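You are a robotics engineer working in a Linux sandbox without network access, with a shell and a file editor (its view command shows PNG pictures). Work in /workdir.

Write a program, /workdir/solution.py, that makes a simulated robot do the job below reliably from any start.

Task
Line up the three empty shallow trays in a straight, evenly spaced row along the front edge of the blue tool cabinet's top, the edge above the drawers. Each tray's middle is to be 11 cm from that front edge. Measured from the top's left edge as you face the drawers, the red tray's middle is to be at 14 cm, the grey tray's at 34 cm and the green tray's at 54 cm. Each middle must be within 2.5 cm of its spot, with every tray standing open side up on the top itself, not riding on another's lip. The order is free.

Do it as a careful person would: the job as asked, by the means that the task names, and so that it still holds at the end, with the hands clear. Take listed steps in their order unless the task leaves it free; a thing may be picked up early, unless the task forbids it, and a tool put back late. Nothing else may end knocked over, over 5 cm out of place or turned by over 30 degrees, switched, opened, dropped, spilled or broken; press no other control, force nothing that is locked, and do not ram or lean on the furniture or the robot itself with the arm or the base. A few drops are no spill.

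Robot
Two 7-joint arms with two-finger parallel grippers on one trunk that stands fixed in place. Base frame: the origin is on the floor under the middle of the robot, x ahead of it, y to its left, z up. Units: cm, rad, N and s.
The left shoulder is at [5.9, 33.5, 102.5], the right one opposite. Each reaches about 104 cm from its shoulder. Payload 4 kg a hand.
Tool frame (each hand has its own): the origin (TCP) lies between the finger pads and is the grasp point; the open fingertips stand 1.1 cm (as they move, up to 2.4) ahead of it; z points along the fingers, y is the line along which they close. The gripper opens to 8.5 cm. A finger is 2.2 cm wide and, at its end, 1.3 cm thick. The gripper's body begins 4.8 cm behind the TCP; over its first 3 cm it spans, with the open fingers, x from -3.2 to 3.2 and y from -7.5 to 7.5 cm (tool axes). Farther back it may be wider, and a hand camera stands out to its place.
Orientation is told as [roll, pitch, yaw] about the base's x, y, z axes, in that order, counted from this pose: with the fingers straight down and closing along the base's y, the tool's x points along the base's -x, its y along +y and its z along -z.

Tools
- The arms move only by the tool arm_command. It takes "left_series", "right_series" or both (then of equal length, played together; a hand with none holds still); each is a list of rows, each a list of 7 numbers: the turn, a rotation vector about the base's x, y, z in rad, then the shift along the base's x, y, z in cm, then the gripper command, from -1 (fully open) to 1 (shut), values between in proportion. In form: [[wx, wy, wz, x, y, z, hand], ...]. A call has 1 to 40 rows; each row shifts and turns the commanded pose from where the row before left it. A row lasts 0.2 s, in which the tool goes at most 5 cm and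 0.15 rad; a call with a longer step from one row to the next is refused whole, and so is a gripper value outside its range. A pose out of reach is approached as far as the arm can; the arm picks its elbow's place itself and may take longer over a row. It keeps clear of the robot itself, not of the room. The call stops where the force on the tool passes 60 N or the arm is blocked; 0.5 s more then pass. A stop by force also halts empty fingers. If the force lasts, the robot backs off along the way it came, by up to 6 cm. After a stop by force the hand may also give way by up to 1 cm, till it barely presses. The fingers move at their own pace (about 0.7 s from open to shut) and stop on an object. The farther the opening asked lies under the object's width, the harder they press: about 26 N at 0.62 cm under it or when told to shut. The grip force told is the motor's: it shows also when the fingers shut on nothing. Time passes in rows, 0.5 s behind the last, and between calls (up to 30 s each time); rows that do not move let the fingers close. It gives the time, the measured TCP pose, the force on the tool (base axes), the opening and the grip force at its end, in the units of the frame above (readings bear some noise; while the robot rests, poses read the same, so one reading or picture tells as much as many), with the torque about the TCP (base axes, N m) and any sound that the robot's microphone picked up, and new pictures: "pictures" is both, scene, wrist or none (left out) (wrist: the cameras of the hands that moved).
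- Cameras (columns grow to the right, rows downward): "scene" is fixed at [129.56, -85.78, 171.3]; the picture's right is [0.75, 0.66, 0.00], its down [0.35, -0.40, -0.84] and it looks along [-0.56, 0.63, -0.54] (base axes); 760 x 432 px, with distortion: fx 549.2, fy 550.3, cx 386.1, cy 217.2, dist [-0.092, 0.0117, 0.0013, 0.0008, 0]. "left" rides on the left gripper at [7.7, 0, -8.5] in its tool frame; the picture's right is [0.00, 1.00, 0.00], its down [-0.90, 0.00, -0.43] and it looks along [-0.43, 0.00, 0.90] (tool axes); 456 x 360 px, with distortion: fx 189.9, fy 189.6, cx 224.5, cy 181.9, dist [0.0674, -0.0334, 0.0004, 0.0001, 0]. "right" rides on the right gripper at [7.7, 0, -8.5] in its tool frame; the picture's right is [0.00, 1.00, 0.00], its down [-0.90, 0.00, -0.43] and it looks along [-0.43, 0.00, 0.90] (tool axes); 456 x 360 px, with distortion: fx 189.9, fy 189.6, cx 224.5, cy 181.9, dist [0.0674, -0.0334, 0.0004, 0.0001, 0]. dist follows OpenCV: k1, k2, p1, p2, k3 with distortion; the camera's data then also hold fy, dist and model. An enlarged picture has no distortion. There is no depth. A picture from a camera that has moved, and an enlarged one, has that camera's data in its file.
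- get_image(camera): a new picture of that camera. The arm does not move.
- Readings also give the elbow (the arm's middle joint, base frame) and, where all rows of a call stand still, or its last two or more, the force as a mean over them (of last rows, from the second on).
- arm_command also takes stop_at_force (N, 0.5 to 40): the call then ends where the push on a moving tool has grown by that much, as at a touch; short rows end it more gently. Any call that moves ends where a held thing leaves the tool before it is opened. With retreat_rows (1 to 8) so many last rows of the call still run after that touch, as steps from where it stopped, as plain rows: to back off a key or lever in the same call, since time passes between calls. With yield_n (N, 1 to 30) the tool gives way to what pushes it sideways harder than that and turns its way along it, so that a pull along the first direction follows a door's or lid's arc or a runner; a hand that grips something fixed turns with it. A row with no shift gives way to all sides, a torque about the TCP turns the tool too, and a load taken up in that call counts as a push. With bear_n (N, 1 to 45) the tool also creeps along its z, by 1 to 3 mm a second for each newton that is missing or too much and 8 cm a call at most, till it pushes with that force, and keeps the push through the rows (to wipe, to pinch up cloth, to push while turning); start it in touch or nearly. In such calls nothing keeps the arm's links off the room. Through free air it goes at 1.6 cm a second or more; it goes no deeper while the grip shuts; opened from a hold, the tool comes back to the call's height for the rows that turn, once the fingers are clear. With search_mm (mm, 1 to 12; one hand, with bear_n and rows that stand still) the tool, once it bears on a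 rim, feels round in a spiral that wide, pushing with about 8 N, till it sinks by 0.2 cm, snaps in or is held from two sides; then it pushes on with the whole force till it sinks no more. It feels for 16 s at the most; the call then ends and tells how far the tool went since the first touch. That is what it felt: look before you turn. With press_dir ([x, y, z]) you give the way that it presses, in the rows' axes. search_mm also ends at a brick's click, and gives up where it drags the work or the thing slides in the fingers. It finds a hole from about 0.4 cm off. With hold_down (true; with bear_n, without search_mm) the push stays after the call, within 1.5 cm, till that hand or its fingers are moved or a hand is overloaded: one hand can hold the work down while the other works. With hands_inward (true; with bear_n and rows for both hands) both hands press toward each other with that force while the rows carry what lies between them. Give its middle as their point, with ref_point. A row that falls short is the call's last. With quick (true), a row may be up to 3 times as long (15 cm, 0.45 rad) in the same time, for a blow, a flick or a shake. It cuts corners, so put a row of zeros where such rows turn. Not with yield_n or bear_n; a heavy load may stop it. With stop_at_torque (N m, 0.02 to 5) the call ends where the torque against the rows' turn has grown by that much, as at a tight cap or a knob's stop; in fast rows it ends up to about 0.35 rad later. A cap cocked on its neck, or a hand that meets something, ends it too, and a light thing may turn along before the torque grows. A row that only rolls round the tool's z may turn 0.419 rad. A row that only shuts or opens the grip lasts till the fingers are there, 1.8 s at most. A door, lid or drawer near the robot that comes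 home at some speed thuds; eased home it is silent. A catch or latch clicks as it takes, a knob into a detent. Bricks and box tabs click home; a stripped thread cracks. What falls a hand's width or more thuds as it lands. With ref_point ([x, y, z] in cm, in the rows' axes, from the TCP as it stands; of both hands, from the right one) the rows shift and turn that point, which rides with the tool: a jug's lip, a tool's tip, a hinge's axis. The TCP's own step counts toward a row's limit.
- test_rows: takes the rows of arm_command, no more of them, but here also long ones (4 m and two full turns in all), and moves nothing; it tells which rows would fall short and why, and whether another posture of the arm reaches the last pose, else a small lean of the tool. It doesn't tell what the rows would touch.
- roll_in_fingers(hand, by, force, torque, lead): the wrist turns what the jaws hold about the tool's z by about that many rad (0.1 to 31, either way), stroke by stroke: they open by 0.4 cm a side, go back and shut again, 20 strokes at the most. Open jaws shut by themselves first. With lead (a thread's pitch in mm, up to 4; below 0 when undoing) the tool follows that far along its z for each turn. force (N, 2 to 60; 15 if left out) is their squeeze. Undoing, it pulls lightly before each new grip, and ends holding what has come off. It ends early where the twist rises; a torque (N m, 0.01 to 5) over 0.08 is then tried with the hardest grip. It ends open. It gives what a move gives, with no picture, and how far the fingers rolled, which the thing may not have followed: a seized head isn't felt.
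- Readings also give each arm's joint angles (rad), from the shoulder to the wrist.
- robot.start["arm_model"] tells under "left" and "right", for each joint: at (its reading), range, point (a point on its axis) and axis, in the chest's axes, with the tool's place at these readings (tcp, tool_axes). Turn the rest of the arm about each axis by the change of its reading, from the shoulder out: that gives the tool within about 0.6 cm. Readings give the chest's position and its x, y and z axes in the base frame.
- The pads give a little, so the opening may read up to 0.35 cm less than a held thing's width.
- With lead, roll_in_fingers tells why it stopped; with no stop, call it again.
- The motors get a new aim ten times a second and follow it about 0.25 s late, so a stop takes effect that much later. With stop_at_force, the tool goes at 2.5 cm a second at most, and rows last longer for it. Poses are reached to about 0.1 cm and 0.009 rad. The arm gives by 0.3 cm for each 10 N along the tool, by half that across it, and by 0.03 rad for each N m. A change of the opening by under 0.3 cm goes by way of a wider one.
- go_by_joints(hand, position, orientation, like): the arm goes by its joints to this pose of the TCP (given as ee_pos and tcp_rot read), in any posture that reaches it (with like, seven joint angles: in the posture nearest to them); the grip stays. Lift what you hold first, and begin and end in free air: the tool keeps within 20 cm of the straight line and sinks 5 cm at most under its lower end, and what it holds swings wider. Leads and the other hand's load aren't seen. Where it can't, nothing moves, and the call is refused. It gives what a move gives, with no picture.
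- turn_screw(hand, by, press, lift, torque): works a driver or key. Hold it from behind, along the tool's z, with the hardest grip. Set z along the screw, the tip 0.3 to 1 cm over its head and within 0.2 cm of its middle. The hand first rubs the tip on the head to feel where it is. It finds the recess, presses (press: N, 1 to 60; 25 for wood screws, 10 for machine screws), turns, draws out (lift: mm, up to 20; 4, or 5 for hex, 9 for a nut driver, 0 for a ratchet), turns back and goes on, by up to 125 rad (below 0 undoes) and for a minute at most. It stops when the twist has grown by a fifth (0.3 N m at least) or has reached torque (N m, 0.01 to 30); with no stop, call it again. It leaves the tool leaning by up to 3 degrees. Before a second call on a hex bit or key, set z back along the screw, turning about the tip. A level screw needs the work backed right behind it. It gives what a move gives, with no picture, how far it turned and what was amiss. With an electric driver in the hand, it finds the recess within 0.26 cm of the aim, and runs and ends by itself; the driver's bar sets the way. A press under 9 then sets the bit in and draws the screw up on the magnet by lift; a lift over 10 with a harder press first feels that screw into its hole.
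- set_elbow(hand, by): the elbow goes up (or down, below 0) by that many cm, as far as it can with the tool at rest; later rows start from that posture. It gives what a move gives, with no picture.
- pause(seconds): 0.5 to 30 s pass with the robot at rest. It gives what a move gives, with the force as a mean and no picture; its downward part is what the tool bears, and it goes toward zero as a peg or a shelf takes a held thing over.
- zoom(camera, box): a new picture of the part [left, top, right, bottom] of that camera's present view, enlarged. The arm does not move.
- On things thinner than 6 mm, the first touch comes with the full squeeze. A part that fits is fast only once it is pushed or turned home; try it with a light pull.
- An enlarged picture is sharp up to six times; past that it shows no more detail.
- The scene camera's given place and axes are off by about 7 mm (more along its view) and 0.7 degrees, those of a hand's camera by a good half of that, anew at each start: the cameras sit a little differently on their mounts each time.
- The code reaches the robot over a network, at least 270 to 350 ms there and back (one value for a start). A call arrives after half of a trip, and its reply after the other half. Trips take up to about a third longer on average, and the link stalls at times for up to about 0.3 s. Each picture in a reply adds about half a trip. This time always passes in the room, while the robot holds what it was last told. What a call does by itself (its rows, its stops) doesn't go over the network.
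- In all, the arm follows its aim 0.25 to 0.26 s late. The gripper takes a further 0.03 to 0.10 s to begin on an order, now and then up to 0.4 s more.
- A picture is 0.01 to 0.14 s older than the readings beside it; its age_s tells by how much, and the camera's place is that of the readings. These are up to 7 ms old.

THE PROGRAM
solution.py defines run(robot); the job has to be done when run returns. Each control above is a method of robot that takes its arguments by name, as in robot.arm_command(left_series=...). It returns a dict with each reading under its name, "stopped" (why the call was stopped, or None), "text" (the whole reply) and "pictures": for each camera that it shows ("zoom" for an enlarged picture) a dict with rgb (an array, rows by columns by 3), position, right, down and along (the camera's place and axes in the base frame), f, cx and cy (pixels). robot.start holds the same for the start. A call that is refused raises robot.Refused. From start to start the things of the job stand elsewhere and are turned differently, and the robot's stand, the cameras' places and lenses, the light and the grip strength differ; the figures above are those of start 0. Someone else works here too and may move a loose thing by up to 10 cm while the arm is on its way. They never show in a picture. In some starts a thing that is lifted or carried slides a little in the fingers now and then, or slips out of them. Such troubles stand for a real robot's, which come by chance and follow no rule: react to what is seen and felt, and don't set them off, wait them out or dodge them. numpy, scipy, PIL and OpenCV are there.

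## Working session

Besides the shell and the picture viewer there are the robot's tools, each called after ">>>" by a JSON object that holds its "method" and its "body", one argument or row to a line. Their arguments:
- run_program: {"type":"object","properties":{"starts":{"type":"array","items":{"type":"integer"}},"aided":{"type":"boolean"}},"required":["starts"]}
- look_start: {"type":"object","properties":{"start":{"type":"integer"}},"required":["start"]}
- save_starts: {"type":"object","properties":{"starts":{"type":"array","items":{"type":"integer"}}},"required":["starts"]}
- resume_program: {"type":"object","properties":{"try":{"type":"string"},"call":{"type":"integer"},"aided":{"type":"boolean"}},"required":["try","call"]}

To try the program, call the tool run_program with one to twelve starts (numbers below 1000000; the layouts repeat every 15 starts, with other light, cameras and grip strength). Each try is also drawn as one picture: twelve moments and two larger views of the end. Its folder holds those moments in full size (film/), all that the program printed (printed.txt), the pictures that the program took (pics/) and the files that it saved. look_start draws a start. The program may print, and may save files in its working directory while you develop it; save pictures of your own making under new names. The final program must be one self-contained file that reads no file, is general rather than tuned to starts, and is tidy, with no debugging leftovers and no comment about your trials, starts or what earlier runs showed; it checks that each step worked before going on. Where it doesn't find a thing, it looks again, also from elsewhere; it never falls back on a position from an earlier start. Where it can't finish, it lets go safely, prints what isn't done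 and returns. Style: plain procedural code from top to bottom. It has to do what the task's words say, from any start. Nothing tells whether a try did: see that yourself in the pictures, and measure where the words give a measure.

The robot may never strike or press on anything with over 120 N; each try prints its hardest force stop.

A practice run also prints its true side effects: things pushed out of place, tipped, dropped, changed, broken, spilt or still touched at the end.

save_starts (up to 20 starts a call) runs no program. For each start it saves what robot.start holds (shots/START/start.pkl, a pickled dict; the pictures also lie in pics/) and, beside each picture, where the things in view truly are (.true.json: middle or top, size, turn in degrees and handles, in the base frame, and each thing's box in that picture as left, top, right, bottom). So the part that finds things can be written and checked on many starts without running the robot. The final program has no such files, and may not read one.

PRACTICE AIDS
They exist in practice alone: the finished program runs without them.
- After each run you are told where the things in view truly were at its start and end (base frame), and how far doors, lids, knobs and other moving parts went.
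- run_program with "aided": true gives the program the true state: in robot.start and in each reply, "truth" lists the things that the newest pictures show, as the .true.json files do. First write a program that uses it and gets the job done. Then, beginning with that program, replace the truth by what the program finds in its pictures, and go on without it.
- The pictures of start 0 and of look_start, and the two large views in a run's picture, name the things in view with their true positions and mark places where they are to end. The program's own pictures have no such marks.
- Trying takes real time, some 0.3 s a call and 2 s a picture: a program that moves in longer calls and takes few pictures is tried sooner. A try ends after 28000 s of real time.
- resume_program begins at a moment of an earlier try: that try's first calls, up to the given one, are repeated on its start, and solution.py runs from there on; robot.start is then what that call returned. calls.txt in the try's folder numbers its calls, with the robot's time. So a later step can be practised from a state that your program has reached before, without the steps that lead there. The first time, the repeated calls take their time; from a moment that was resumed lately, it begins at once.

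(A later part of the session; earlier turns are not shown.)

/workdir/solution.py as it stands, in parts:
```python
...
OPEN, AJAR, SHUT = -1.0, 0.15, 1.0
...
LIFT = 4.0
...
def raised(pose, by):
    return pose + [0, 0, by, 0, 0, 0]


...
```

View /workdir/runs/007_start0/film.png

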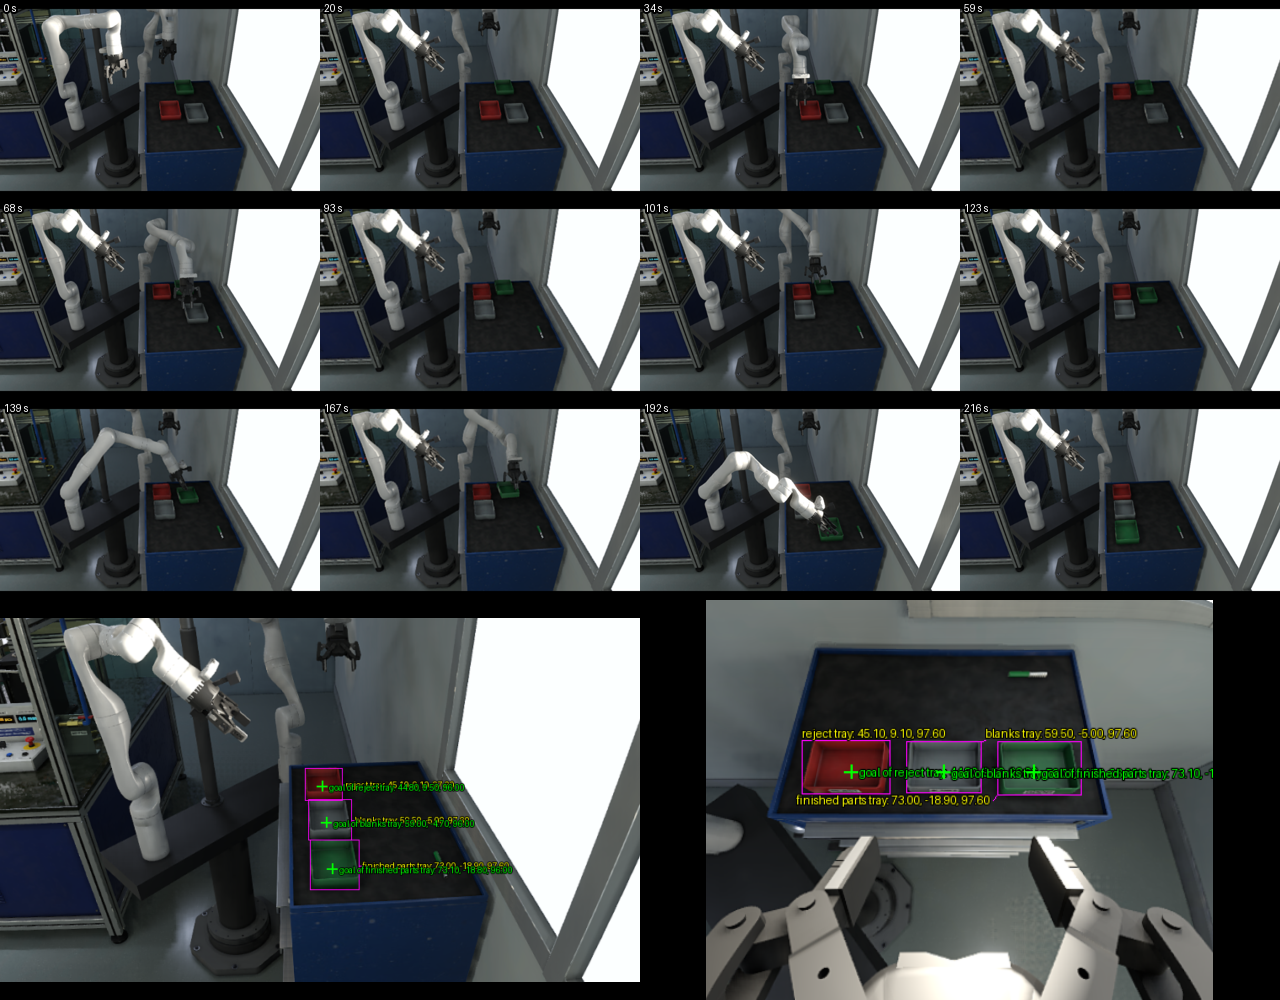

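```bash
cd /workdir && cat solution.py && ls runs dev
```

```text
"""Line up three trays along the front edge of the tool cabinet's top.

The hands watch the top from two lookouts and move one tray at a time, pinched by a wall. Every move
is followed by a new look, so a tray that has slipped or has been shifted is simply moved again.

Units are cm and rad. `top` is the frame [x, y, z, yaw] of the cabinet's top in the base frame: its
origin is the middle of the mat, its x runs along the near long edge to the right, its y away from
that edge. A tray's pose is [x, y, yaw] in that frame. A hand's pose is [x, y, z, roll, pitch, yaw] in
the base frame, as the robot reads it. `now` holds the robot's latest readings.
"""
import itertools

import cv2
import numpy as np
from scipy.ndimage import map_coordinates
from scipy.optimize import minimize
from scipy.spatial.transform import Rotation

# The job: each tray's middle, from the left edge and from the front edge.
SPOTS = {"red": (14.0, 11.0), "grey": (34.0, 11.0), "green": (54.0, 11.0)}
CLOSE_ENOUGH, STRAIGHT_ENOUGH = 1.4, 0.12
MOST_ROUNDS = 24

# The things.
TOP, RIM_WIDTH, RIM_HEIGHT = np.array([68.0, 46.0]), 1.2, 1.0
MAT = TOP - 2 * RIM_WIDTH
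TRAY, TRAY_HEIGHT, WALL = np.array([15.0, 11.0]), 3.2, 0.3
NORMALS = np.array([[1.0, 0.0], [0.0, 1.0], [-1.0, 0.0], [0.0, -1.0]])

# The robot.
HANDS = ("left", "right")
ARM_REACH, HAND_LENGTH = 72.0, 31.0                 # shoulder to wrist, wrist to TCP
POSTURE = [0.3, -0.2, 0.5, 1.6, -0.6, 1.35, 1.05]   # elbow up, camera on top of the hand
OPEN, AJAR, SHUT = -1.0, 0.15, 1.0
FINGER_ROOM = 3.4                                   # from a wall to the back of the outer finger, ajar
TOUCH_FORCE = 4.0
LIFT = 4.0
LOOKOUTS = {"left": ((-43.0, -5.0), 32.0, 0.0, 0.82),   # place, height, heading and lean
            "right": ((3.0, -33.0), 31.0, np.pi / 2, 0.77)}

CELL, HALF_MAP = 0.25, 42.0                         # the maps on which trays are sought


# ---------------------------------------------------------------- geometry

def wrap(angle, period=2 * np.pi):
    return (angle + period / 2) % period - period / 2


def turned(points, angle):
    points = np.asarray(points, float)
    x, y, c, s = points[..., 0], points[..., 1], np.cos(angle), np.sin(angle)
    return np.stack([c * x - s * y, s * x + c * y], -1)


def to_base(top, points, height):
    flat = turned(points, top[3]) + top[:2]
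    z = np.zeros(flat.shape[:-1]) + top[2] + height
    return np.concatenate([flat, z[..., None]], -1)


def to_top(top, point):
    return turned(np.asarray(point)[:2] - top[:2], -top[3])


def grid(half, cell):
    nx, ny = np.round(np.asarray(half) / cell).astype(int)
    return cell * np.stack(np.meshgrid(np.arange(-nx, nx + 1), np.arange(-ny, ny + 1)), -1)


def half_span(size, angle):
    """Half the extent along x and y of a rectangle that is turned by angle."""
    c, s = np.abs(np.cos(angle)), np.abs(np.sin(angle))
    return np.stack([c * size[0] + s * size[1], s * size[0] + c * size[1]], -1) / 2


def gap_to(poses, size, things):
    """The gap from a rectangle at each pose to the nearest of things, each a (pose, size)."""
    gap = np.full(poses.shape[:-1], 99.0)
    for pose, other in things:
        offset, turn = poses[..., :2] - pose[:2], poses[..., 2] - pose[2]
        ours = np.abs(turned(offset, -poses[..., 2])) - np.asarray(size) / 2 - half_span(other, turn)
        theirs = np.abs(turned(offset, -pose[2])) - np.asarray(other) / 2 - half_span(size, turn)
        gap = np.minimum(gap, np.maximum(ours.max(-1), theirs.max(-1)))
    return gap


def room(poses, size, things):
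    """Like gap_to, but the rim of the top counts too."""
    to_rim = (MAT / 2 - np.abs(poses[..., :2]) - half_span(size, poses[..., 2])).min(-1)
    return np.minimum(to_rim, gap_to(poses, size, things))


def alike(pose, other, distance, angle):
    return np.linalg.norm(pose[:2] - other[:2]) < distance and abs(wrap(pose[2] - other[2], np.pi)) < angle


# ---------------------------------------------------------------- seeing

def project(picture, points):
    """The columns and rows at which a picture shows points of the base frame."""
    axes = np.array([picture["right"], picture["down"], picture["along"]])
    rays = (points - picture["position"]) @ axes.T
    x, y = [np.clip(rays[..., k] / np.maximum(rays[..., 2], 1e-3), -1.5, 1.5) for k in (0, 1)]
    k1, k2, p1, p2, k3 = picture.get("dist", np.zeros(5))
    r2 = np.minimum(x * x + y * y, 2.5)
    gain = 1 + r2 * (k1 + r2 * (k2 + r2 * k3))
    x, y = (x * gain + 2 * p1 * x * y + p2 * (r2 + 2 * x * x),
            y * gain + 2 * p2 * x * y + p1 * (r2 + 2 * y * y))
    column, row = picture["cx"] + picture["f"] * x, picture["cy"] + picture.get("fy", picture["f"]) * y
    return column.astype(np.float32), row.astype(np.float32)


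def spun(image, yaw):
    """A square map as seen in axes that are turned by yaw about its middle."""
    middle = (len(image) - 1) / 2
    return cv2.warpAffine(image, cv2.getRotationMatrix2D((middle, middle), np.degrees(yaw), 1), image.shape[:2])


def box_mean(image, size, shift=(0, 0)):
    """For each cell of a map, the mean over a box whose middle lies shift away (all in cells)."""
    mean = cv2.blur(image, tuple(int(n) // 2 * 2 + 1 for n in size), borderType=cv2.BORDER_CONSTANT)
    return cv2.warpAffine(mean, np.array([[1, 0, -shift[0]], [0, 1, -shift[1]]], float), image.shape[:2])


def side_means(images, size, length):
    """For each cell, the means along the four sides of a rectangle round it; one map for each axis."""
    return np.array([box_mean(images[k % 2], np.abs(normal[::-1]) * length, normal * size / 2)
                     for k, normal in enumerate(NORMALS)])


def blueness(picture):
    rgb = picture["rgb"].astype(np.float32)
    return np.clip(((rgb[..., 2] - rgb[..., 0]) / (rgb.sum(-1) + 15) - 0.08) / 0.15, 0, 1)


def find_top(picture, heights):
    """The frame of the top, found by its blue rim at one of these heights, or None."""
    blue, middle, cells = blueness(picture), np.array([65.0, 0.0]), grid((75, 75), 1.0)
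    best, top = 0.5, None
    for z in heights:
        pixels = project(picture, to_base([*middle, z, 0], cells, RIM_HEIGHT))
        plane = cv2.dilate(cv2.remap(blue, *pixels, cv2.INTER_LINEAR), np.ones((2, 2)))
        for yaw in np.radians(np.arange(0, 180, 2.5)):
            maps = [spun(plane, yaw)] * 2
            sides = side_means(maps, MAT + RIM_WIDTH, MAT - 8) - side_means(maps, MAT - 5, MAT - 8)
            _, score, _, (i, j) = cv2.minMaxLoc(sides.min(0) + sides.mean(0))
            if score > best:
                best, top = score, np.array([*(middle + turned(cells[j, i], yaw)), z, yaw])
    if top is None:
        return None
    if to_top(top, (0, 0))[1] > 0:
        top[3] -= np.pi
    return fit_top(picture, top)


def fit_top(picture, top):
    """Refine the frame of the top on the line where the mat meets the blue rim."""
    blue = picture["rgb"][..., 2].astype(np.float32) - picture["rgb"][..., 0]
    normals = np.repeat(NORMALS, 30, axis=0)
    line = (normals + np.tile(np.linspace(-0.93, 0.93, 30), 4)[:, None] * normals[:, ::-1]) * MAT / 2
    from_outside = ((to_top(top, picture["position"]) - line) * normals).sum(-1) > 0
    height = RIM_HEIGHT * np.where(from_outside, 1.0, 0.6)

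    def misfit(frame, width):
        outer, inner = [project(picture, to_base(frame, line + side * normals, height)) for side in (width, -width)]
        rise = map_coordinates(blue, outer[::-1], order=1) - map_coordinates(blue, inner[::-1], order=1)
        return -np.tanh(rise / 40).mean()

    for width in (1.0, 0.5, 0.25):
        simplex = top + np.vstack([np.zeros(4), width * np.diag([1, 1, 2, 0.03])])
        top = minimize(misfit, top, (width,), "Nelder-Mead", options={"initial_simplex": simplex, "xatol": 0.005}).x
    return top


def shows_drawers(picture, top):
    """Whether steel pulls break up the blue of the cabinet's near long side."""
    face = grid((22, 8), 1.0)
    points = to_base(top, face * [1, 0] - [0, TOP[1] / 2], face[..., 1] - 14)
    return cv2.remap(blueness(picture), *project(picture, points), cv2.INTER_LINEAR).mean() < 0.7


def level_map(picture, top, height):
    """A picture laid out on a level above the top: edges (two layers), red, grey, green, and where it shows."""
    cells = grid((HALF_MAP, HALF_MAP), CELL)
    column, row = project(picture, to_base(top, cells, height))
    rows, columns = picture["rgb"].shape[:2]
    shown = (column > 0) & (row > 0) & (column < columns - 1) & (row < rows - 1)
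    rgb = cv2.GaussianBlur(picture["rgb"].astype(np.float32), (0, 0), 0.6)
    logs = np.log(cv2.remap(rgb, column, row, cv2.INTER_LINEAR, borderMode=cv2.BORDER_REPLICATE) + 12)
    # Squaring doubles a slope's angle: both flanks of a thin line add up, while mottle cancels.
    edges = ((cv2.Sobel(logs, -1, 1, 0) + 1j * cv2.Sobel(logs, -1, 0, 1)) ** 2).mean(-1)
    edges /= np.abs(edges) + 0.5
    mat = shown & np.all(np.abs(cells) < MAT / 2 - 3, axis=-1)
    if mat.any():
        logs -= np.median(logs[mat], axis=0)
    red = np.clip((logs[..., 0] - logs[..., 1]) / 0.4, 0, 1)
    green = np.clip((logs[..., 1] - np.maximum(logs[..., 0], logs[..., 2])) / 0.25, 0, 1)
    grey = np.clip(logs.min(-1) / 0.5, 0, 1) * (1 - np.maximum(red, green))
    layers = np.stack([edges.real, edges.imag, red, grey, green, np.ones_like(red)], -1)
    return (layers * shown[..., None]).astype(np.float32)


def find_trays(views):
    """The poses of the trays whose rims the views show; a view is a picture and its frame of the top."""
    layers = np.sum([level_map(picture, top, TRAY_HEIGHT) for picture, top in views], axis=0)
    layers = cv2.GaussianBlur(layers / np.maximum(layers[..., 5:], 1), (0, 0), 0.7)
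    cells = grid((HALF_MAP, HALF_MAP), CELL)
    on_top = np.all(np.abs(cells) < TOP / 2, axis=-1)
    colours = (layers[..., 2:5] * on_top[..., None]).astype(np.float32)
    colours[..., 1] -= 2 * (colours[..., 0] + colours[..., 2])
    best, trays = dict.fromkeys(("red", "grey", "green"), 0.17), {}
    for yaw in np.radians(np.arange(-90, 90, 2)):
        across = spun(layers[..., :2] @ np.float32([np.cos(2 * yaw), np.sin(2 * yaw)]), yaw)
        sides = side_means([across, -across], (TRAY - WALL / 2) / CELL, (TRAY - 2) / CELL)
        outline = np.maximum(sides.mean(0) + sides.min(0), 0) / 2
        inside = box_mean(spun(colours, yaw), (TRAY - 1) / CELL)
        for k, name in enumerate(best):
            _, score, _, (i, j) = cv2.minMaxLoc(outline * inside[..., k])
            if score > best[name]:
                best[name], trays[name] = score, np.array([*turned(cells[j, i], yaw), yaw])
    return trays


def find_clutter(views, trays):
    """Rectangles (pose, size) round whatever else stands out from the mat in all the views."""
    cells = grid((HALF_MAP, HALF_MAP), CELL)
    maps = [level_map(picture, top, 0.8) for picture, top in views]
    stands_out = np.min([cv2.dilate(layers[..., 2:5].max(-1), np.ones((3, 3))) for layers in maps], axis=0) > 0.95
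    poses = np.concatenate([cells, np.zeros_like(cells[..., :1])], -1)
    stands_out &= room(poses, (0, 0), [(pose, TRAY) for pose in trays.values()]) > 2.0
    outlines = cv2.findContours(stands_out.astype(np.uint8), cv2.RETR_EXTERNAL, cv2.CHAIN_APPROX_SIMPLE)[0]
    boxes = [cv2.minAreaRect(outline) for outline in outlines if cv2.contourArea(outline) * CELL ** 2 > 2.0]
    return [(np.array([*(np.array(middle) * CELL - HALF_MAP), np.radians(angle)]), np.array(size) * CELL)
            for middle, size, angle in boxes]


# ---------------------------------------------------------------- planning

def hand_pose(top, place, height, heading, lean):
    """The pose of a hand whose fingers point down, leaning toward heading, with its camera on top."""
    return np.array([*to_base(top, place, height), 0.0, lean, wrap(top[3] + heading + np.pi)])


def grip_height(lean):
    """The TCP's height over the mat with the fingertips just off a tray's floor."""
    return WALL + 0.5 + 2.35 * np.cos(lean) + 1.1 * np.sin(lean)


def grasps():
    """Every way to pinch a wall; place, heading and the outer finger's place are in the tray's frame."""
    for hand, wall, way, shift, lean in itertools.product(HANDS, range(4), (1, -1), (0.0, -2.5), (0.3, 0.5, 0.65, 0.8)):
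        normal, heading = NORMALS[wall], (wall + way) * np.pi / 2
        place = normal * (TRAY - WALL) / 2 + turned((shift, 0), heading)
        yield {"hand": hand, "wall": wall, "place": place, "heading": heading, "lean": lean,
               "finger": place + normal * (FINGER_ROOM - 0.5), "cost": 20 * lean - 3 * shift + 4 * abs(normal[0])}


def strain(grasp, poses, top, shoulder):
    """How awkward a grasp is with the tray lifted at each pose; infinite if out of reach or too far back."""
    heading, lean = poses[..., 2] + grasp["heading"], grasp["lean"]
    place = poses[..., :2] + turned(grasp["place"], poses[..., 2])
    wrist = place - turned((HAND_LENGTH * np.sin(lean), 0), heading)
    arm = to_base(top, wrist, grip_height(lean) + LIFT + HAND_LENGTH * np.cos(lean)) - shoulder
    stretch = np.linalg.norm(arm, axis=-1)
    askew = np.abs(wrap(top[3] + heading - np.arctan2(arm[..., 1], arm[..., 0])))
    possible = (stretch < ARM_REACH) & (askew < 2.0) & (np.maximum(place, wrist)[..., 1] < TOP[1] / 2 - 9)
    return np.where(possible, 2 * np.maximum(stretch - 66, 0) + 5 * askew ** 2, np.inf)


def finger_cost(grasp, poses, neighbours, clutter):
    """How cramped the outer finger is with the tray standing at each pose; infinite if it has no room."""
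    place = poses[..., :2] + turned(grasp["finger"], poses[..., 2])
    finger, size = np.concatenate([place, poses[..., 2:] + grasp["heading"]], -1), (5.0, 1.0)
    gap = room(finger, size, neighbours)
    return np.where(gap > 0, 15 * np.maximum(1 - gap, 0) + 60 * (gap_to(finger, size, clutter) < 1), np.inf)


def leg_cost(start, end, things):
    """The length of straight legs, weighted up where a tray that slipped would not land on free mat."""
    step = end - start
    crowding = np.mean([np.clip(1 - room(start + part * step, TRAY, things) / 3.0, 0, 1.5)
                        for part in np.linspace(0.03, 0.97, 16)], axis=0)
    return (np.linalg.norm(step[..., :2], axis=-1) + 8 * np.abs(step[..., 2])) * (1 + 10 * crowding)


def plan_moves(name, trays, clutter, spots, top, shoulders):
    """For each usable grasp, the best way to the tray's spot, or else to a free place that helps."""
    start, spot = trays[name], spots[name]
    neighbours = [(pose, TRAY) for other, pose in trays.items() if other != name]
    their_spots = [(pose, TRAY) for other, pose in spots.items() if other != name]
    things = neighbours + clutter

    # A way runs from the start by a first and a second corner to the spot, and turns between the corners.
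    places = np.vstack([start[:2], spot[:2], grid((24, 15), 3.0).reshape(-1, 2)])
    firsts, seconds = [np.column_stack([places, np.full(len(places), pose[2])]) for pose in (start, spot)]
    to_second = leg_cost(start, firsts, things)[:, None] + leg_cost(firsts[:, None], seconds[None], things)
    onward = leg_cost(seconds, spot, things) if gap_to(spot, TRAY, neighbours) > 1.0 else np.inf
    remaining = np.linalg.norm(places - spot[:2], axis=1)
    helps = (remaining < remaining[0] - 3) | (gap_to(start, TRAY, their_spots) < 2.0) | (abs(start[2]) > 0.5)
    free = (room(seconds, TRAY, things) > 2.5) & (gap_to(seconds, TRAY, their_spots) > 3.0)
    parking = np.where(helps & free, 120 + 2 * remaining, np.inf)

    moves = []
    for grasp in grasps():
        at_first, at_second = [strain(grasp, poses, top, shoulders[grasp["hand"]]) for poses in (firsts, seconds)]
        pick = grasp["cost"] + at_first[0] + finger_cost(grasp, start, neighbours, clutter)
        if np.isinf(pick):
            continue
        put = at_second + finger_cost(grasp, seconds, neighbours, clutter)
        way = pick + to_second + (at_first[:, None] + at_second[None]) / 4
        for ending, cost in (([spot], way + onward + put[1]), ([], way + parking + put)):
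            i, j = np.unravel_index(cost.argmin(), cost.shape)
            if np.isfinite(cost[i, j]):
                moves.append({"name": name, "grasp": grasp, "cost": cost[i, j],
                              "way": [start, firsts[i], seconds[j], *ending]})
    return moves


def way_poses(move, top):
    """The hand's poses along a move's way, at carrying height."""
    grasp = move["grasp"]
    return [hand_pose(top, pose[:2] + turned(grasp["place"], pose[2]), grip_height(grasp["lean"]) + LIFT,
                      pose[2] + grasp["heading"], grasp["lean"]) for pose in move["way"]]


# ---------------------------------------------------------------- moving

def read_pose(now, hand):
    return np.array([*now[hand + "_ee_pos"], *now[hand + "_tcp_rot"]])


def raised(pose, by):
    return pose + [0, 0, by, 0, 0, 0]


def rows_through(poses, grip, stride, twist):
    """Rows that lead straight from pose to pose, at most stride cm and twist rad each."""
    rows = []
    for start, end in itertools.pairwise(poses):
        turn = (Rotation.from_euler("xyz", end[3:]) * Rotation.from_euler("xyz", start[3:]).inv()).as_rotvec()
        shift = end[:3] - start[:3]
        count = int(max(np.linalg.norm(shift) / stride, np.linalg.norm(turn) / twist)) + 1
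        rows += [[*(turn / count).tolist(), *(shift / count).tolist(), grip]] * count
    return rows


def go(robot, now, hand, poses, grip, stride=3.0, **options):
    """Move a hand through the poses; tell whether it got to the last one without a stop."""
    rows = rows_through([read_pose(now, hand), *poses], grip, stride, min(0.04 * stride, 0.12))
    for first in range(0, len(rows), 40):
        now.update(robot.arm_command(**{hand + "_series": rows[first:first + 40]}, **options))
        if now["stopped"]:
            return False
    return np.linalg.norm(read_pose(now, hand)[:3] - poses[-1][:3]) < 0.8


def go_to_lookout(robot, now, hand, pose):
    """Go by the joints where that is possible, so that the elbow does not wander from move to move."""
    try:
        now.update(robot.go_by_joints(hand=hand, position=pose[:3].tolist(), orientation=pose[3:].tolist(),
                                      like=POSTURE))
    except robot.Refused:
        go(robot, now, hand, [pose], OPEN)


def in_reach(robot, now, move, top):
    hand, poses = move["grasp"]["hand"], way_poses(move, top)
    poses = [read_pose(now, hand), poses[0], raised(poses[0], -LIFT), *poses, raised(poses[-1], -LIFT)]
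    return "fall short" not in robot.test_rows(**{hand + "_series": rows_through(poses, AJAR, 25.0, 0.7)})["text"]


def holds_wall(now, hand):
    return WALL / 3 < now[hand + "_width"] < 2 * WALL


def lower(robot, now, hand, pose, grip):
    """Go down to the pose or to a touch; return how far above the pose the hand has stayed."""
    for _ in range(3):
        before = read_pose(now, hand)[2]
        go(robot, now, hand, [pose], grip, 0.4, stop_at_force=TOUCH_FORCE)
        height = read_pose(now, hand)[2]
        if height < pose[2] + 2.0 or height > before - 0.4:
            break
    return height - pose[2]


def let_go(robot, now, hand, top, lookout):
    """Open the fingers, lift them off the tray and withdraw."""
    here = read_pose(now, hand)
    go(robot, now, hand, [here], AJAR)
    clear = raised(here, max(top[2] + grip_height(here[4]) + LIFT - here[2], 0))
    go(robot, now, hand, [clear], AJAR, 1.5)
    go(robot, now, hand, [np.array([*(clear[:3] + lookout[:3]) / 2, *clear[3:]])], OPEN)
    go_to_lookout(robot, now, hand, lookout)


def shift_tray(robot, now, hand, poses):
    """From above the wall: pinch it, carry the tray and set it down. Return what went wrong, if anything."""
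    if lower(robot, now, hand, raised(poses[0], -LIFT - 1.5), AJAR) > 2.3:
        return "the fingers came down on something"
    gripping = raised(read_pose(now, hand), 0.5)
    go(robot, now, hand, [gripping], AJAR)
    go(robot, now, hand, [gripping], SHUT)
    if not holds_wall(now, hand):
        return "the fingers missed the wall"

    poses = [raised(pose, gripping[2] + LIFT - pose[2]) for pose in poses]
    carried = go(robot, now, hand, poses[:1], SHUT, 1.0) and go(robot, now, hand, poses[1:], SHUT, 1.6)
    if not holds_wall(now, hand):
        return "it slipped out of the fingers"
    if lower(robot, now, hand, raised(read_pose(now, hand), gripping[2] - 1.0 - read_pose(now, hand)[2]), SHUT) > 3.5:
        if carried and go(robot, now, hand, poses[::-1], SHUT, 1.6):
            lower(robot, now, hand, raised(poses[0], -LIFT - 1.0), SHUT)
        return "something was in the way, so it was put back"
    return None if carried else "the carry was cut short"


# ---------------------------------------------------------------- looking

def take(robot, camera):
    return robot.get_image(camera=camera)["pictures"][camera]


def lookout_pose(top, hand, nearer=0.0):
    place, height, heading, lean = LOOKOUTS[hand]
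    return hand_pose(top, place + turned((nearer, 0), heading), height, heading, lean - 0.015 * nearer)


def spot_cabinet(robot, now):
    """A first, rough frame of the top: from the scene camera, or else from the hands raised to look ahead."""
    heights = np.arange(76.0, 113.0, 2.0)
    top = find_top(take(robot, "scene"), heights)
    for (hand, side), heading in itertools.product((("left", 1), ("right", -1)), (0.7, 0.2)):
        if top is None:
            go_to_lookout(robot, now, hand, hand_pose(np.zeros(4), (36, 28 * side), 130, -heading * side, 0.8))
            top = find_top(take(robot, hand), heights)
    return top


def measure_top(robot, now, rough):
    """The frame of the top as each camera sees it, which takes up that camera's mounting error."""
    frames = {}
    for nearer in (0.0, -4.0, 5.0):
        for hand in HANDS:
            if hand not in frames:
                go_to_lookout(robot, now, hand, lookout_pose(rough, hand, nearer))
                frame = find_top(take(robot, hand), rough[2] + np.arange(-6.0, 6.1, 1.5))
                if frame is not None and np.linalg.norm(frame[:3] - rough[:3]) < 8:
                    frames[hand] = frame
    if not frames:
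        return None, {}
    top = np.mean(list(frames.values()), axis=0)
    frames = {hand: frames.get(hand, top) for hand in HANDS}
    frame = find_top(take(robot, "scene"), top[2] + np.arange(-6.0, 6.1, 1.5))
    if frame is not None and np.linalg.norm(frame[:3] - top[:3]) < 8:
        frames["scene"] = frame
    return top, frames


def take_views(robot, frames):
    return [(take(robot, camera), frame) for camera, frame in frames.items()]


def survey(robot, now, top, frames):
    """Where the trays and other things stand; if a tray is not seen, the hands look again from nearer by."""
    for nearer in (0.0, 7.0, 12.0):
        for hand in HANDS:
            lookout = lookout_pose(top, hand, nearer)
            if np.linalg.norm(read_pose(now, hand)[:3] - lookout[:3]) > 3:
                go_to_lookout(robot, now, hand, lookout)
        views = take_views(robot, frames)
        trays = find_trays(views)
        if len(trays) == len(SPOTS):
            break
    return trays, find_clutter(views, trays)


def unchanged(before, after):
    return all(alike(before[name], pose, 2.0, 0.15) for name, pose in after.items() if name in before)


# ---------------------------------------------------------------- the job

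def line_up(robot, now, top, frames):
    """Move trays until all are seen at their spots; return the names of those that are not."""
    facing = 1 if shows_drawers(take(robot, "right"), frames["right"]) else -1
    spots = {name: np.array([*(facing * (spot - TOP / 2)), 0.0]) for name, spot in SPOTS.items()}
    shoulders = {hand: np.add(now["chest position"], now["arm_model"][hand]["point"][1]) for hand in HANDS}
    failed_grasps, doubted = [], None

    for rounds_left in range(MOST_ROUNDS, -1, -1):
        trays, clutter = survey(robot, now, top, frames)
        astray = [name for name in spots
                  if name not in trays or not alike(trays[name], spots[name], CLOSE_ENOUGH, STRAIGHT_ENOUGH)]
        print("Seen:", ", ".join(f"{name} {facing * pose[0] + TOP[0] / 2:.1f} from the left, "
                                 f"{facing * pose[1] + TOP[1] / 2:.1f} from the front"
                                 for name, pose in sorted(trays.items())))
        if not astray or not rounds_left:
            break

        moves = [move for name in astray if name in trays
                 for move in plan_moves(name, trays, clutter, spots, top, shoulders)]
        moves.sort(key=lambda move: move["cost"] + 40 * failed_grasps.count(grasp_key(move)))
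        move = next((move for move in moves[:40] if in_reach(robot, now, move, top)), None)
        if move is None:
            break
        name, hand, poses = move["name"], move["grasp"]["hand"], way_poses(move, top)

        # A last look from above the wall, unless it has just raised a false alarm.
        false_alarm, doubted = doubted is not None and unchanged(doubted, trays), None
        if not go(robot, now, hand, poses[:1], AJAR):
            trouble = "the hand did not get there"
        elif not false_alarm and not unchanged(trays, find_trays(take_views(robot, frames))):
            trouble, doubted = "something seems to have been moved", trays
        else:
            trouble = shift_tray(robot, now, hand, poses)
        let_go(robot, now, hand, top, lookout_pose(top, hand))
        print(f"The {name} tray, {hand} hand:", trouble or "set down")
        if trouble and doubted is None:
            failed_grasps.append(grasp_key(move))
    return astray


def grasp_key(move):
    return move["name"], move["grasp"]["hand"], move["grasp"]["wall"]


def run(robot):
    now = dict(robot.start)
    rough = spot_cabinet(robot, now)
    top, frames = (None, {}) if rough is None else measure_top(robot, now, rough)
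    if top is None:
        print("Not done: the cabinet's top was not found, so no tray was moved.")
        return
    try:
        astray = line_up(robot, now, top, frames)
    except robot.Refused as refusal:
        for hand in HANDS:
            if holds_wall(now, hand):
                here = read_pose(now, hand)
                lower(robot, now, hand, raised(here, top[2] + grip_height(here[4]) - 1.0 - here[2]), SHUT)
            let_go(robot, now, hand, top, lookout_pose(top, hand))
        print("Not done: the row is unfinished, because a call was refused:", refusal)
        return
    print("Not done: not at its spot: " + ", ".join(astray) if astray else "Done: the three trays stand at their spots.")
dev:
t1.py
t2.py
t3.py
t4.py
t5.py
t6.py
tops.pkl
vis.py

runs:
002_start8
003_start5
004_start5
005_start0
005_start1
005_start10
005_start12
005_start13
005_start14
005_start2
005_start3
005_start4
005_start6
005_start7
005_start8
007_start0
007_start10
007_start5
```

```bash
cd /workdir && cp solution.py dev/clean_v1.py && ls runs/007_start0 && cat runs/007_start0/printed.txt && cat runs/007_start5/printed.txt && sed -n 1,140p runs/007_start0/calls.txt | cut -c1-150
```

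```text
calls.txt
film
film.png
pics
printed.txt
solution.py
Seen: green 9.2 from the left, 26.2 from the front, grey 38.8 from the left, 28.5 from the front, red 35.0 from the left, 14.5 from the front
The red tray, left hand: set down
Seen: green 9.2 from the left, 26.2 from the front, grey 38.8 from the left, 28.8 from the front, red 14.0 from the left, 11.2 from the front
The grey tray, left hand: set down
Seen: green 9.5 from the left, 26.2 from the front, grey 34.0 from the left, 11.5 from the front, red 14.0 from the left, 11.2 from the front
The green tray, left hand: it slipped out of the fingers
Seen: green 19.9 from the left, 26.5 from the front, grey 34.0 from the left, 11.5 from the front, red 14.0 from the left, 11.2 from the front
The green tray, right hand: it slipped out of the fingers
Seen: green 19.5 from the left, 26.7 from the front, grey 34.0 from the left, 11.5 from the front, red 14.0 from the left, 11.2 from the front
The green tray, left hand: it slipped out of the fingers
Seen: green 52.2 from the left, 22.8 from the front, grey 34.2 from the left, 11.2 from the front, red 14.2 from the left, 11.2 from the front
The green tray, right hand: set down
Seen: green 53.5 from the left, 11.0 from the front, grey 34.5 from the left, 11.8 from the front, red 14.2 from the left, 11.2 from the front
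Done: the three trays stand at their spots.
Seen: green 18.0 from the left, 27.5 from the front, grey 38.0 from the left, 33.0 from the front, red 35.8 from the left, 18.5 from the front
The red tray, left hand: set down
Seen: green 18.1 from the left, 27.4 from the front, grey 38.0 from the left, 33.0 from the front, red 14.0 from the left, 11.0 from the front
The grey tray, left hand: set down
Seen: green 17.8 from the left, 27.4 from the front, grey 33.8 from the left, 11.0 from the front, red 14.2 from the left, 11.0 from the front
The green tray, right hand: it slipped out of the fingers
Seen: green 27.2 from the left, 27.5 from the front, grey 33.8 from the left, 11.0 from the front, red 14.2 from the left, 11.0 from the front
The green tray, left hand: it slipped out of the fingers
Seen: green 53.5 from the left, 11.8 from the front, grey 33.7 from the left, 11.0 from the front, red 14.2 from the left, 11.0 from the front
Done: the three trays stand at their spots.
1 0.2 s get_image
2 9.6 s go_by_joints
3 9.9 s get_image
4 17.8 s go_by_joints
5 18.1 s get_image
6 20.3 s get_image
7 22.6 s get_image
8 23.1 s get_image
9 23.6 s get_image
10 24.1 s get_image
11 27.6 s test_rows
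12 32.2 s arm_command
13 32.5 s get_image
14 33.0 s get_image
15 33.5 s get_image
16 38.2 s arm_command
17 39.3 s arm_command
18 40.8 s arm_command
19 42.7 s arm_command
20 46.7 s arm_command
21 50.1 s arm_command
22 51.6 s arm_command
23 53.0 s arm_command
24 55.1 s arm_command
25 57.8 s go_by_joints
26 58.1 s get_image
27 58.6 s get_image
28 59.1 s get_image
29 62.1 s test_rows
30 66.8 s arm_command
31 67.1 s get_image
32 67.6 s get_image
33 68.2 s get_image
34 73.0 s arm_command
35 74.0 s arm_command
36 75.6 s arm_command
37 77.2 s arm_command
38 80.9 s arm_command
39 84.2 s arm_command
40 85.6 s arm_command
41 87.0 s arm_command
42 90.5 s arm_command
43 93.2 s go_by_joints
44 93.5 s get_image
45 94.0 s get_image
46 94.5 s get_image
47 96.7 s test_rows
48 99.9 s arm_command
49 100.2 s get_image
50 100.7 s get_image
51 101.2 s get_image
52 105.9 s arm_command
53 107.7 s arm_command
54 108.8 s arm_command
55 110.6 s arm_command
56 114.0 s arm_command
57 115.5 s arm_command
58 116.5 s arm_command
59 119.1 s arm_command
60 121.9 s go_by_joints
61 122.2 s get_image
62 122.7 s get_image
63 123.2 s get_image
64 125.3 s test_rows
65 129.6 s arm_command
66 129.9 s get_image
67 130.4 s get_image
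68 130.9 s get_image
69 135.8 s arm_command
70 136.8 s arm_command
71 138.4 s arm_command
72 140.0 s arm_command
73 141.1 s arm_command
74 142.6 s arm_command
75 143.6 s arm_command
76 146.3 s arm_command
77 149.1 s go_by_joints
78 149.4 s get_image
79 149.9 s get_image
80 150.4 s get_image
81 152.5 s test_rows
82 156.3 s arm_command
83 156.7 s get_image
84 157.2 s get_image
85 157.7 s get_image
86 162.6 s arm_command
87 163.6 s arm_command
88 165.2 s arm_command
89 167.0 s arm_command
90 173.5 s arm_command
91 175.0 s arm_command
92 176.1 s arm_command
93 179.4 s arm_command
94 182.2 s go_by_joints
95 182.6 s get_image
96 183.1 s get_image
97 183.6 s get_image
98 186.2 s test_rows
99 190.2 s arm_command
100 190.6 s get_image
101 191.1 s get_image
102 191.6 s get_image
103 196.5 s arm_command
104 197.5 s arm_command
105 198.6 s arm_command
106 200.4 s arm_command
107 203.3 s arm_command
108 206.6 s arm_command
109 208.1 s arm_command
110 209.7 s arm_command
111 211.9 s arm_command
112 214.2 s go_by_joints
113 214.5 s get_image
114 215.0 s get_image
115 215.5 s get_image
```

```bash
cd /workdir && cat > dev/mkdebug.py <<'EOF'
import sys
s=open(sys.argv[1]).read()
s=s.replace('''        if now["stopped"]:
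            return False
''','''        if now["stopped"]:
            if grip==SHUT: print("   stop", now["time_s"], now["stopped"], "w", now[hand+"_width"], "z", now[hand+"_ee_pos"][2], "F", now[hand+"_force"])
            return False
''')
s=s.replace('''    poses = [raised(pose, gripping[2] + LIFT - pose[2]) for pose in poses]
''','''    print("   grip z %.2f w %.2f F %.1f"%(gripping[2], now[hand+"_width"], now[hand+"_grasp_force"]))
    poses = [raised(pose, gripping[2] + LIFT - pose[2]) for pose in poses]
''')
s=s.replace('''        name, hand, poses = move["name"]''','''        print("   move", move["name"], {k:(np.round(v,2).tolist() if k!="hand" else v) for k,v in move["grasp"].items() if k in ("hand","wall","place","lean")}, np.round(move["way"],1).tolist())
        name, hand, poses = move["name"]''')
open('solution.py','w').write(s)
EOF
python3 dev/mkdebug.py dev/clean_v1.py && diff solution.py dev/clean_v1.py
```

```text
354d353
<             if grip==SHUT: print("   stop", now["time_s"], now["stopped"], "w", now[hand+"_width"], "z", now[hand+"_ee_pos"][2], "F", now[hand+"_force"])
409d407
<     print("   grip z %.2f w %.2f F %.1f"%(gripping[2], now[hand+"_width"], now[hand+"_grasp_force"]))
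510d507
<         print("   move", move["name"], {k:(np.round(v,2).tolist() if k!="hand" else v) for k,v in move["grasp"].items() if k in ("hand","wall","place","lean")}, np.round(move["way"],1).tolist())
```

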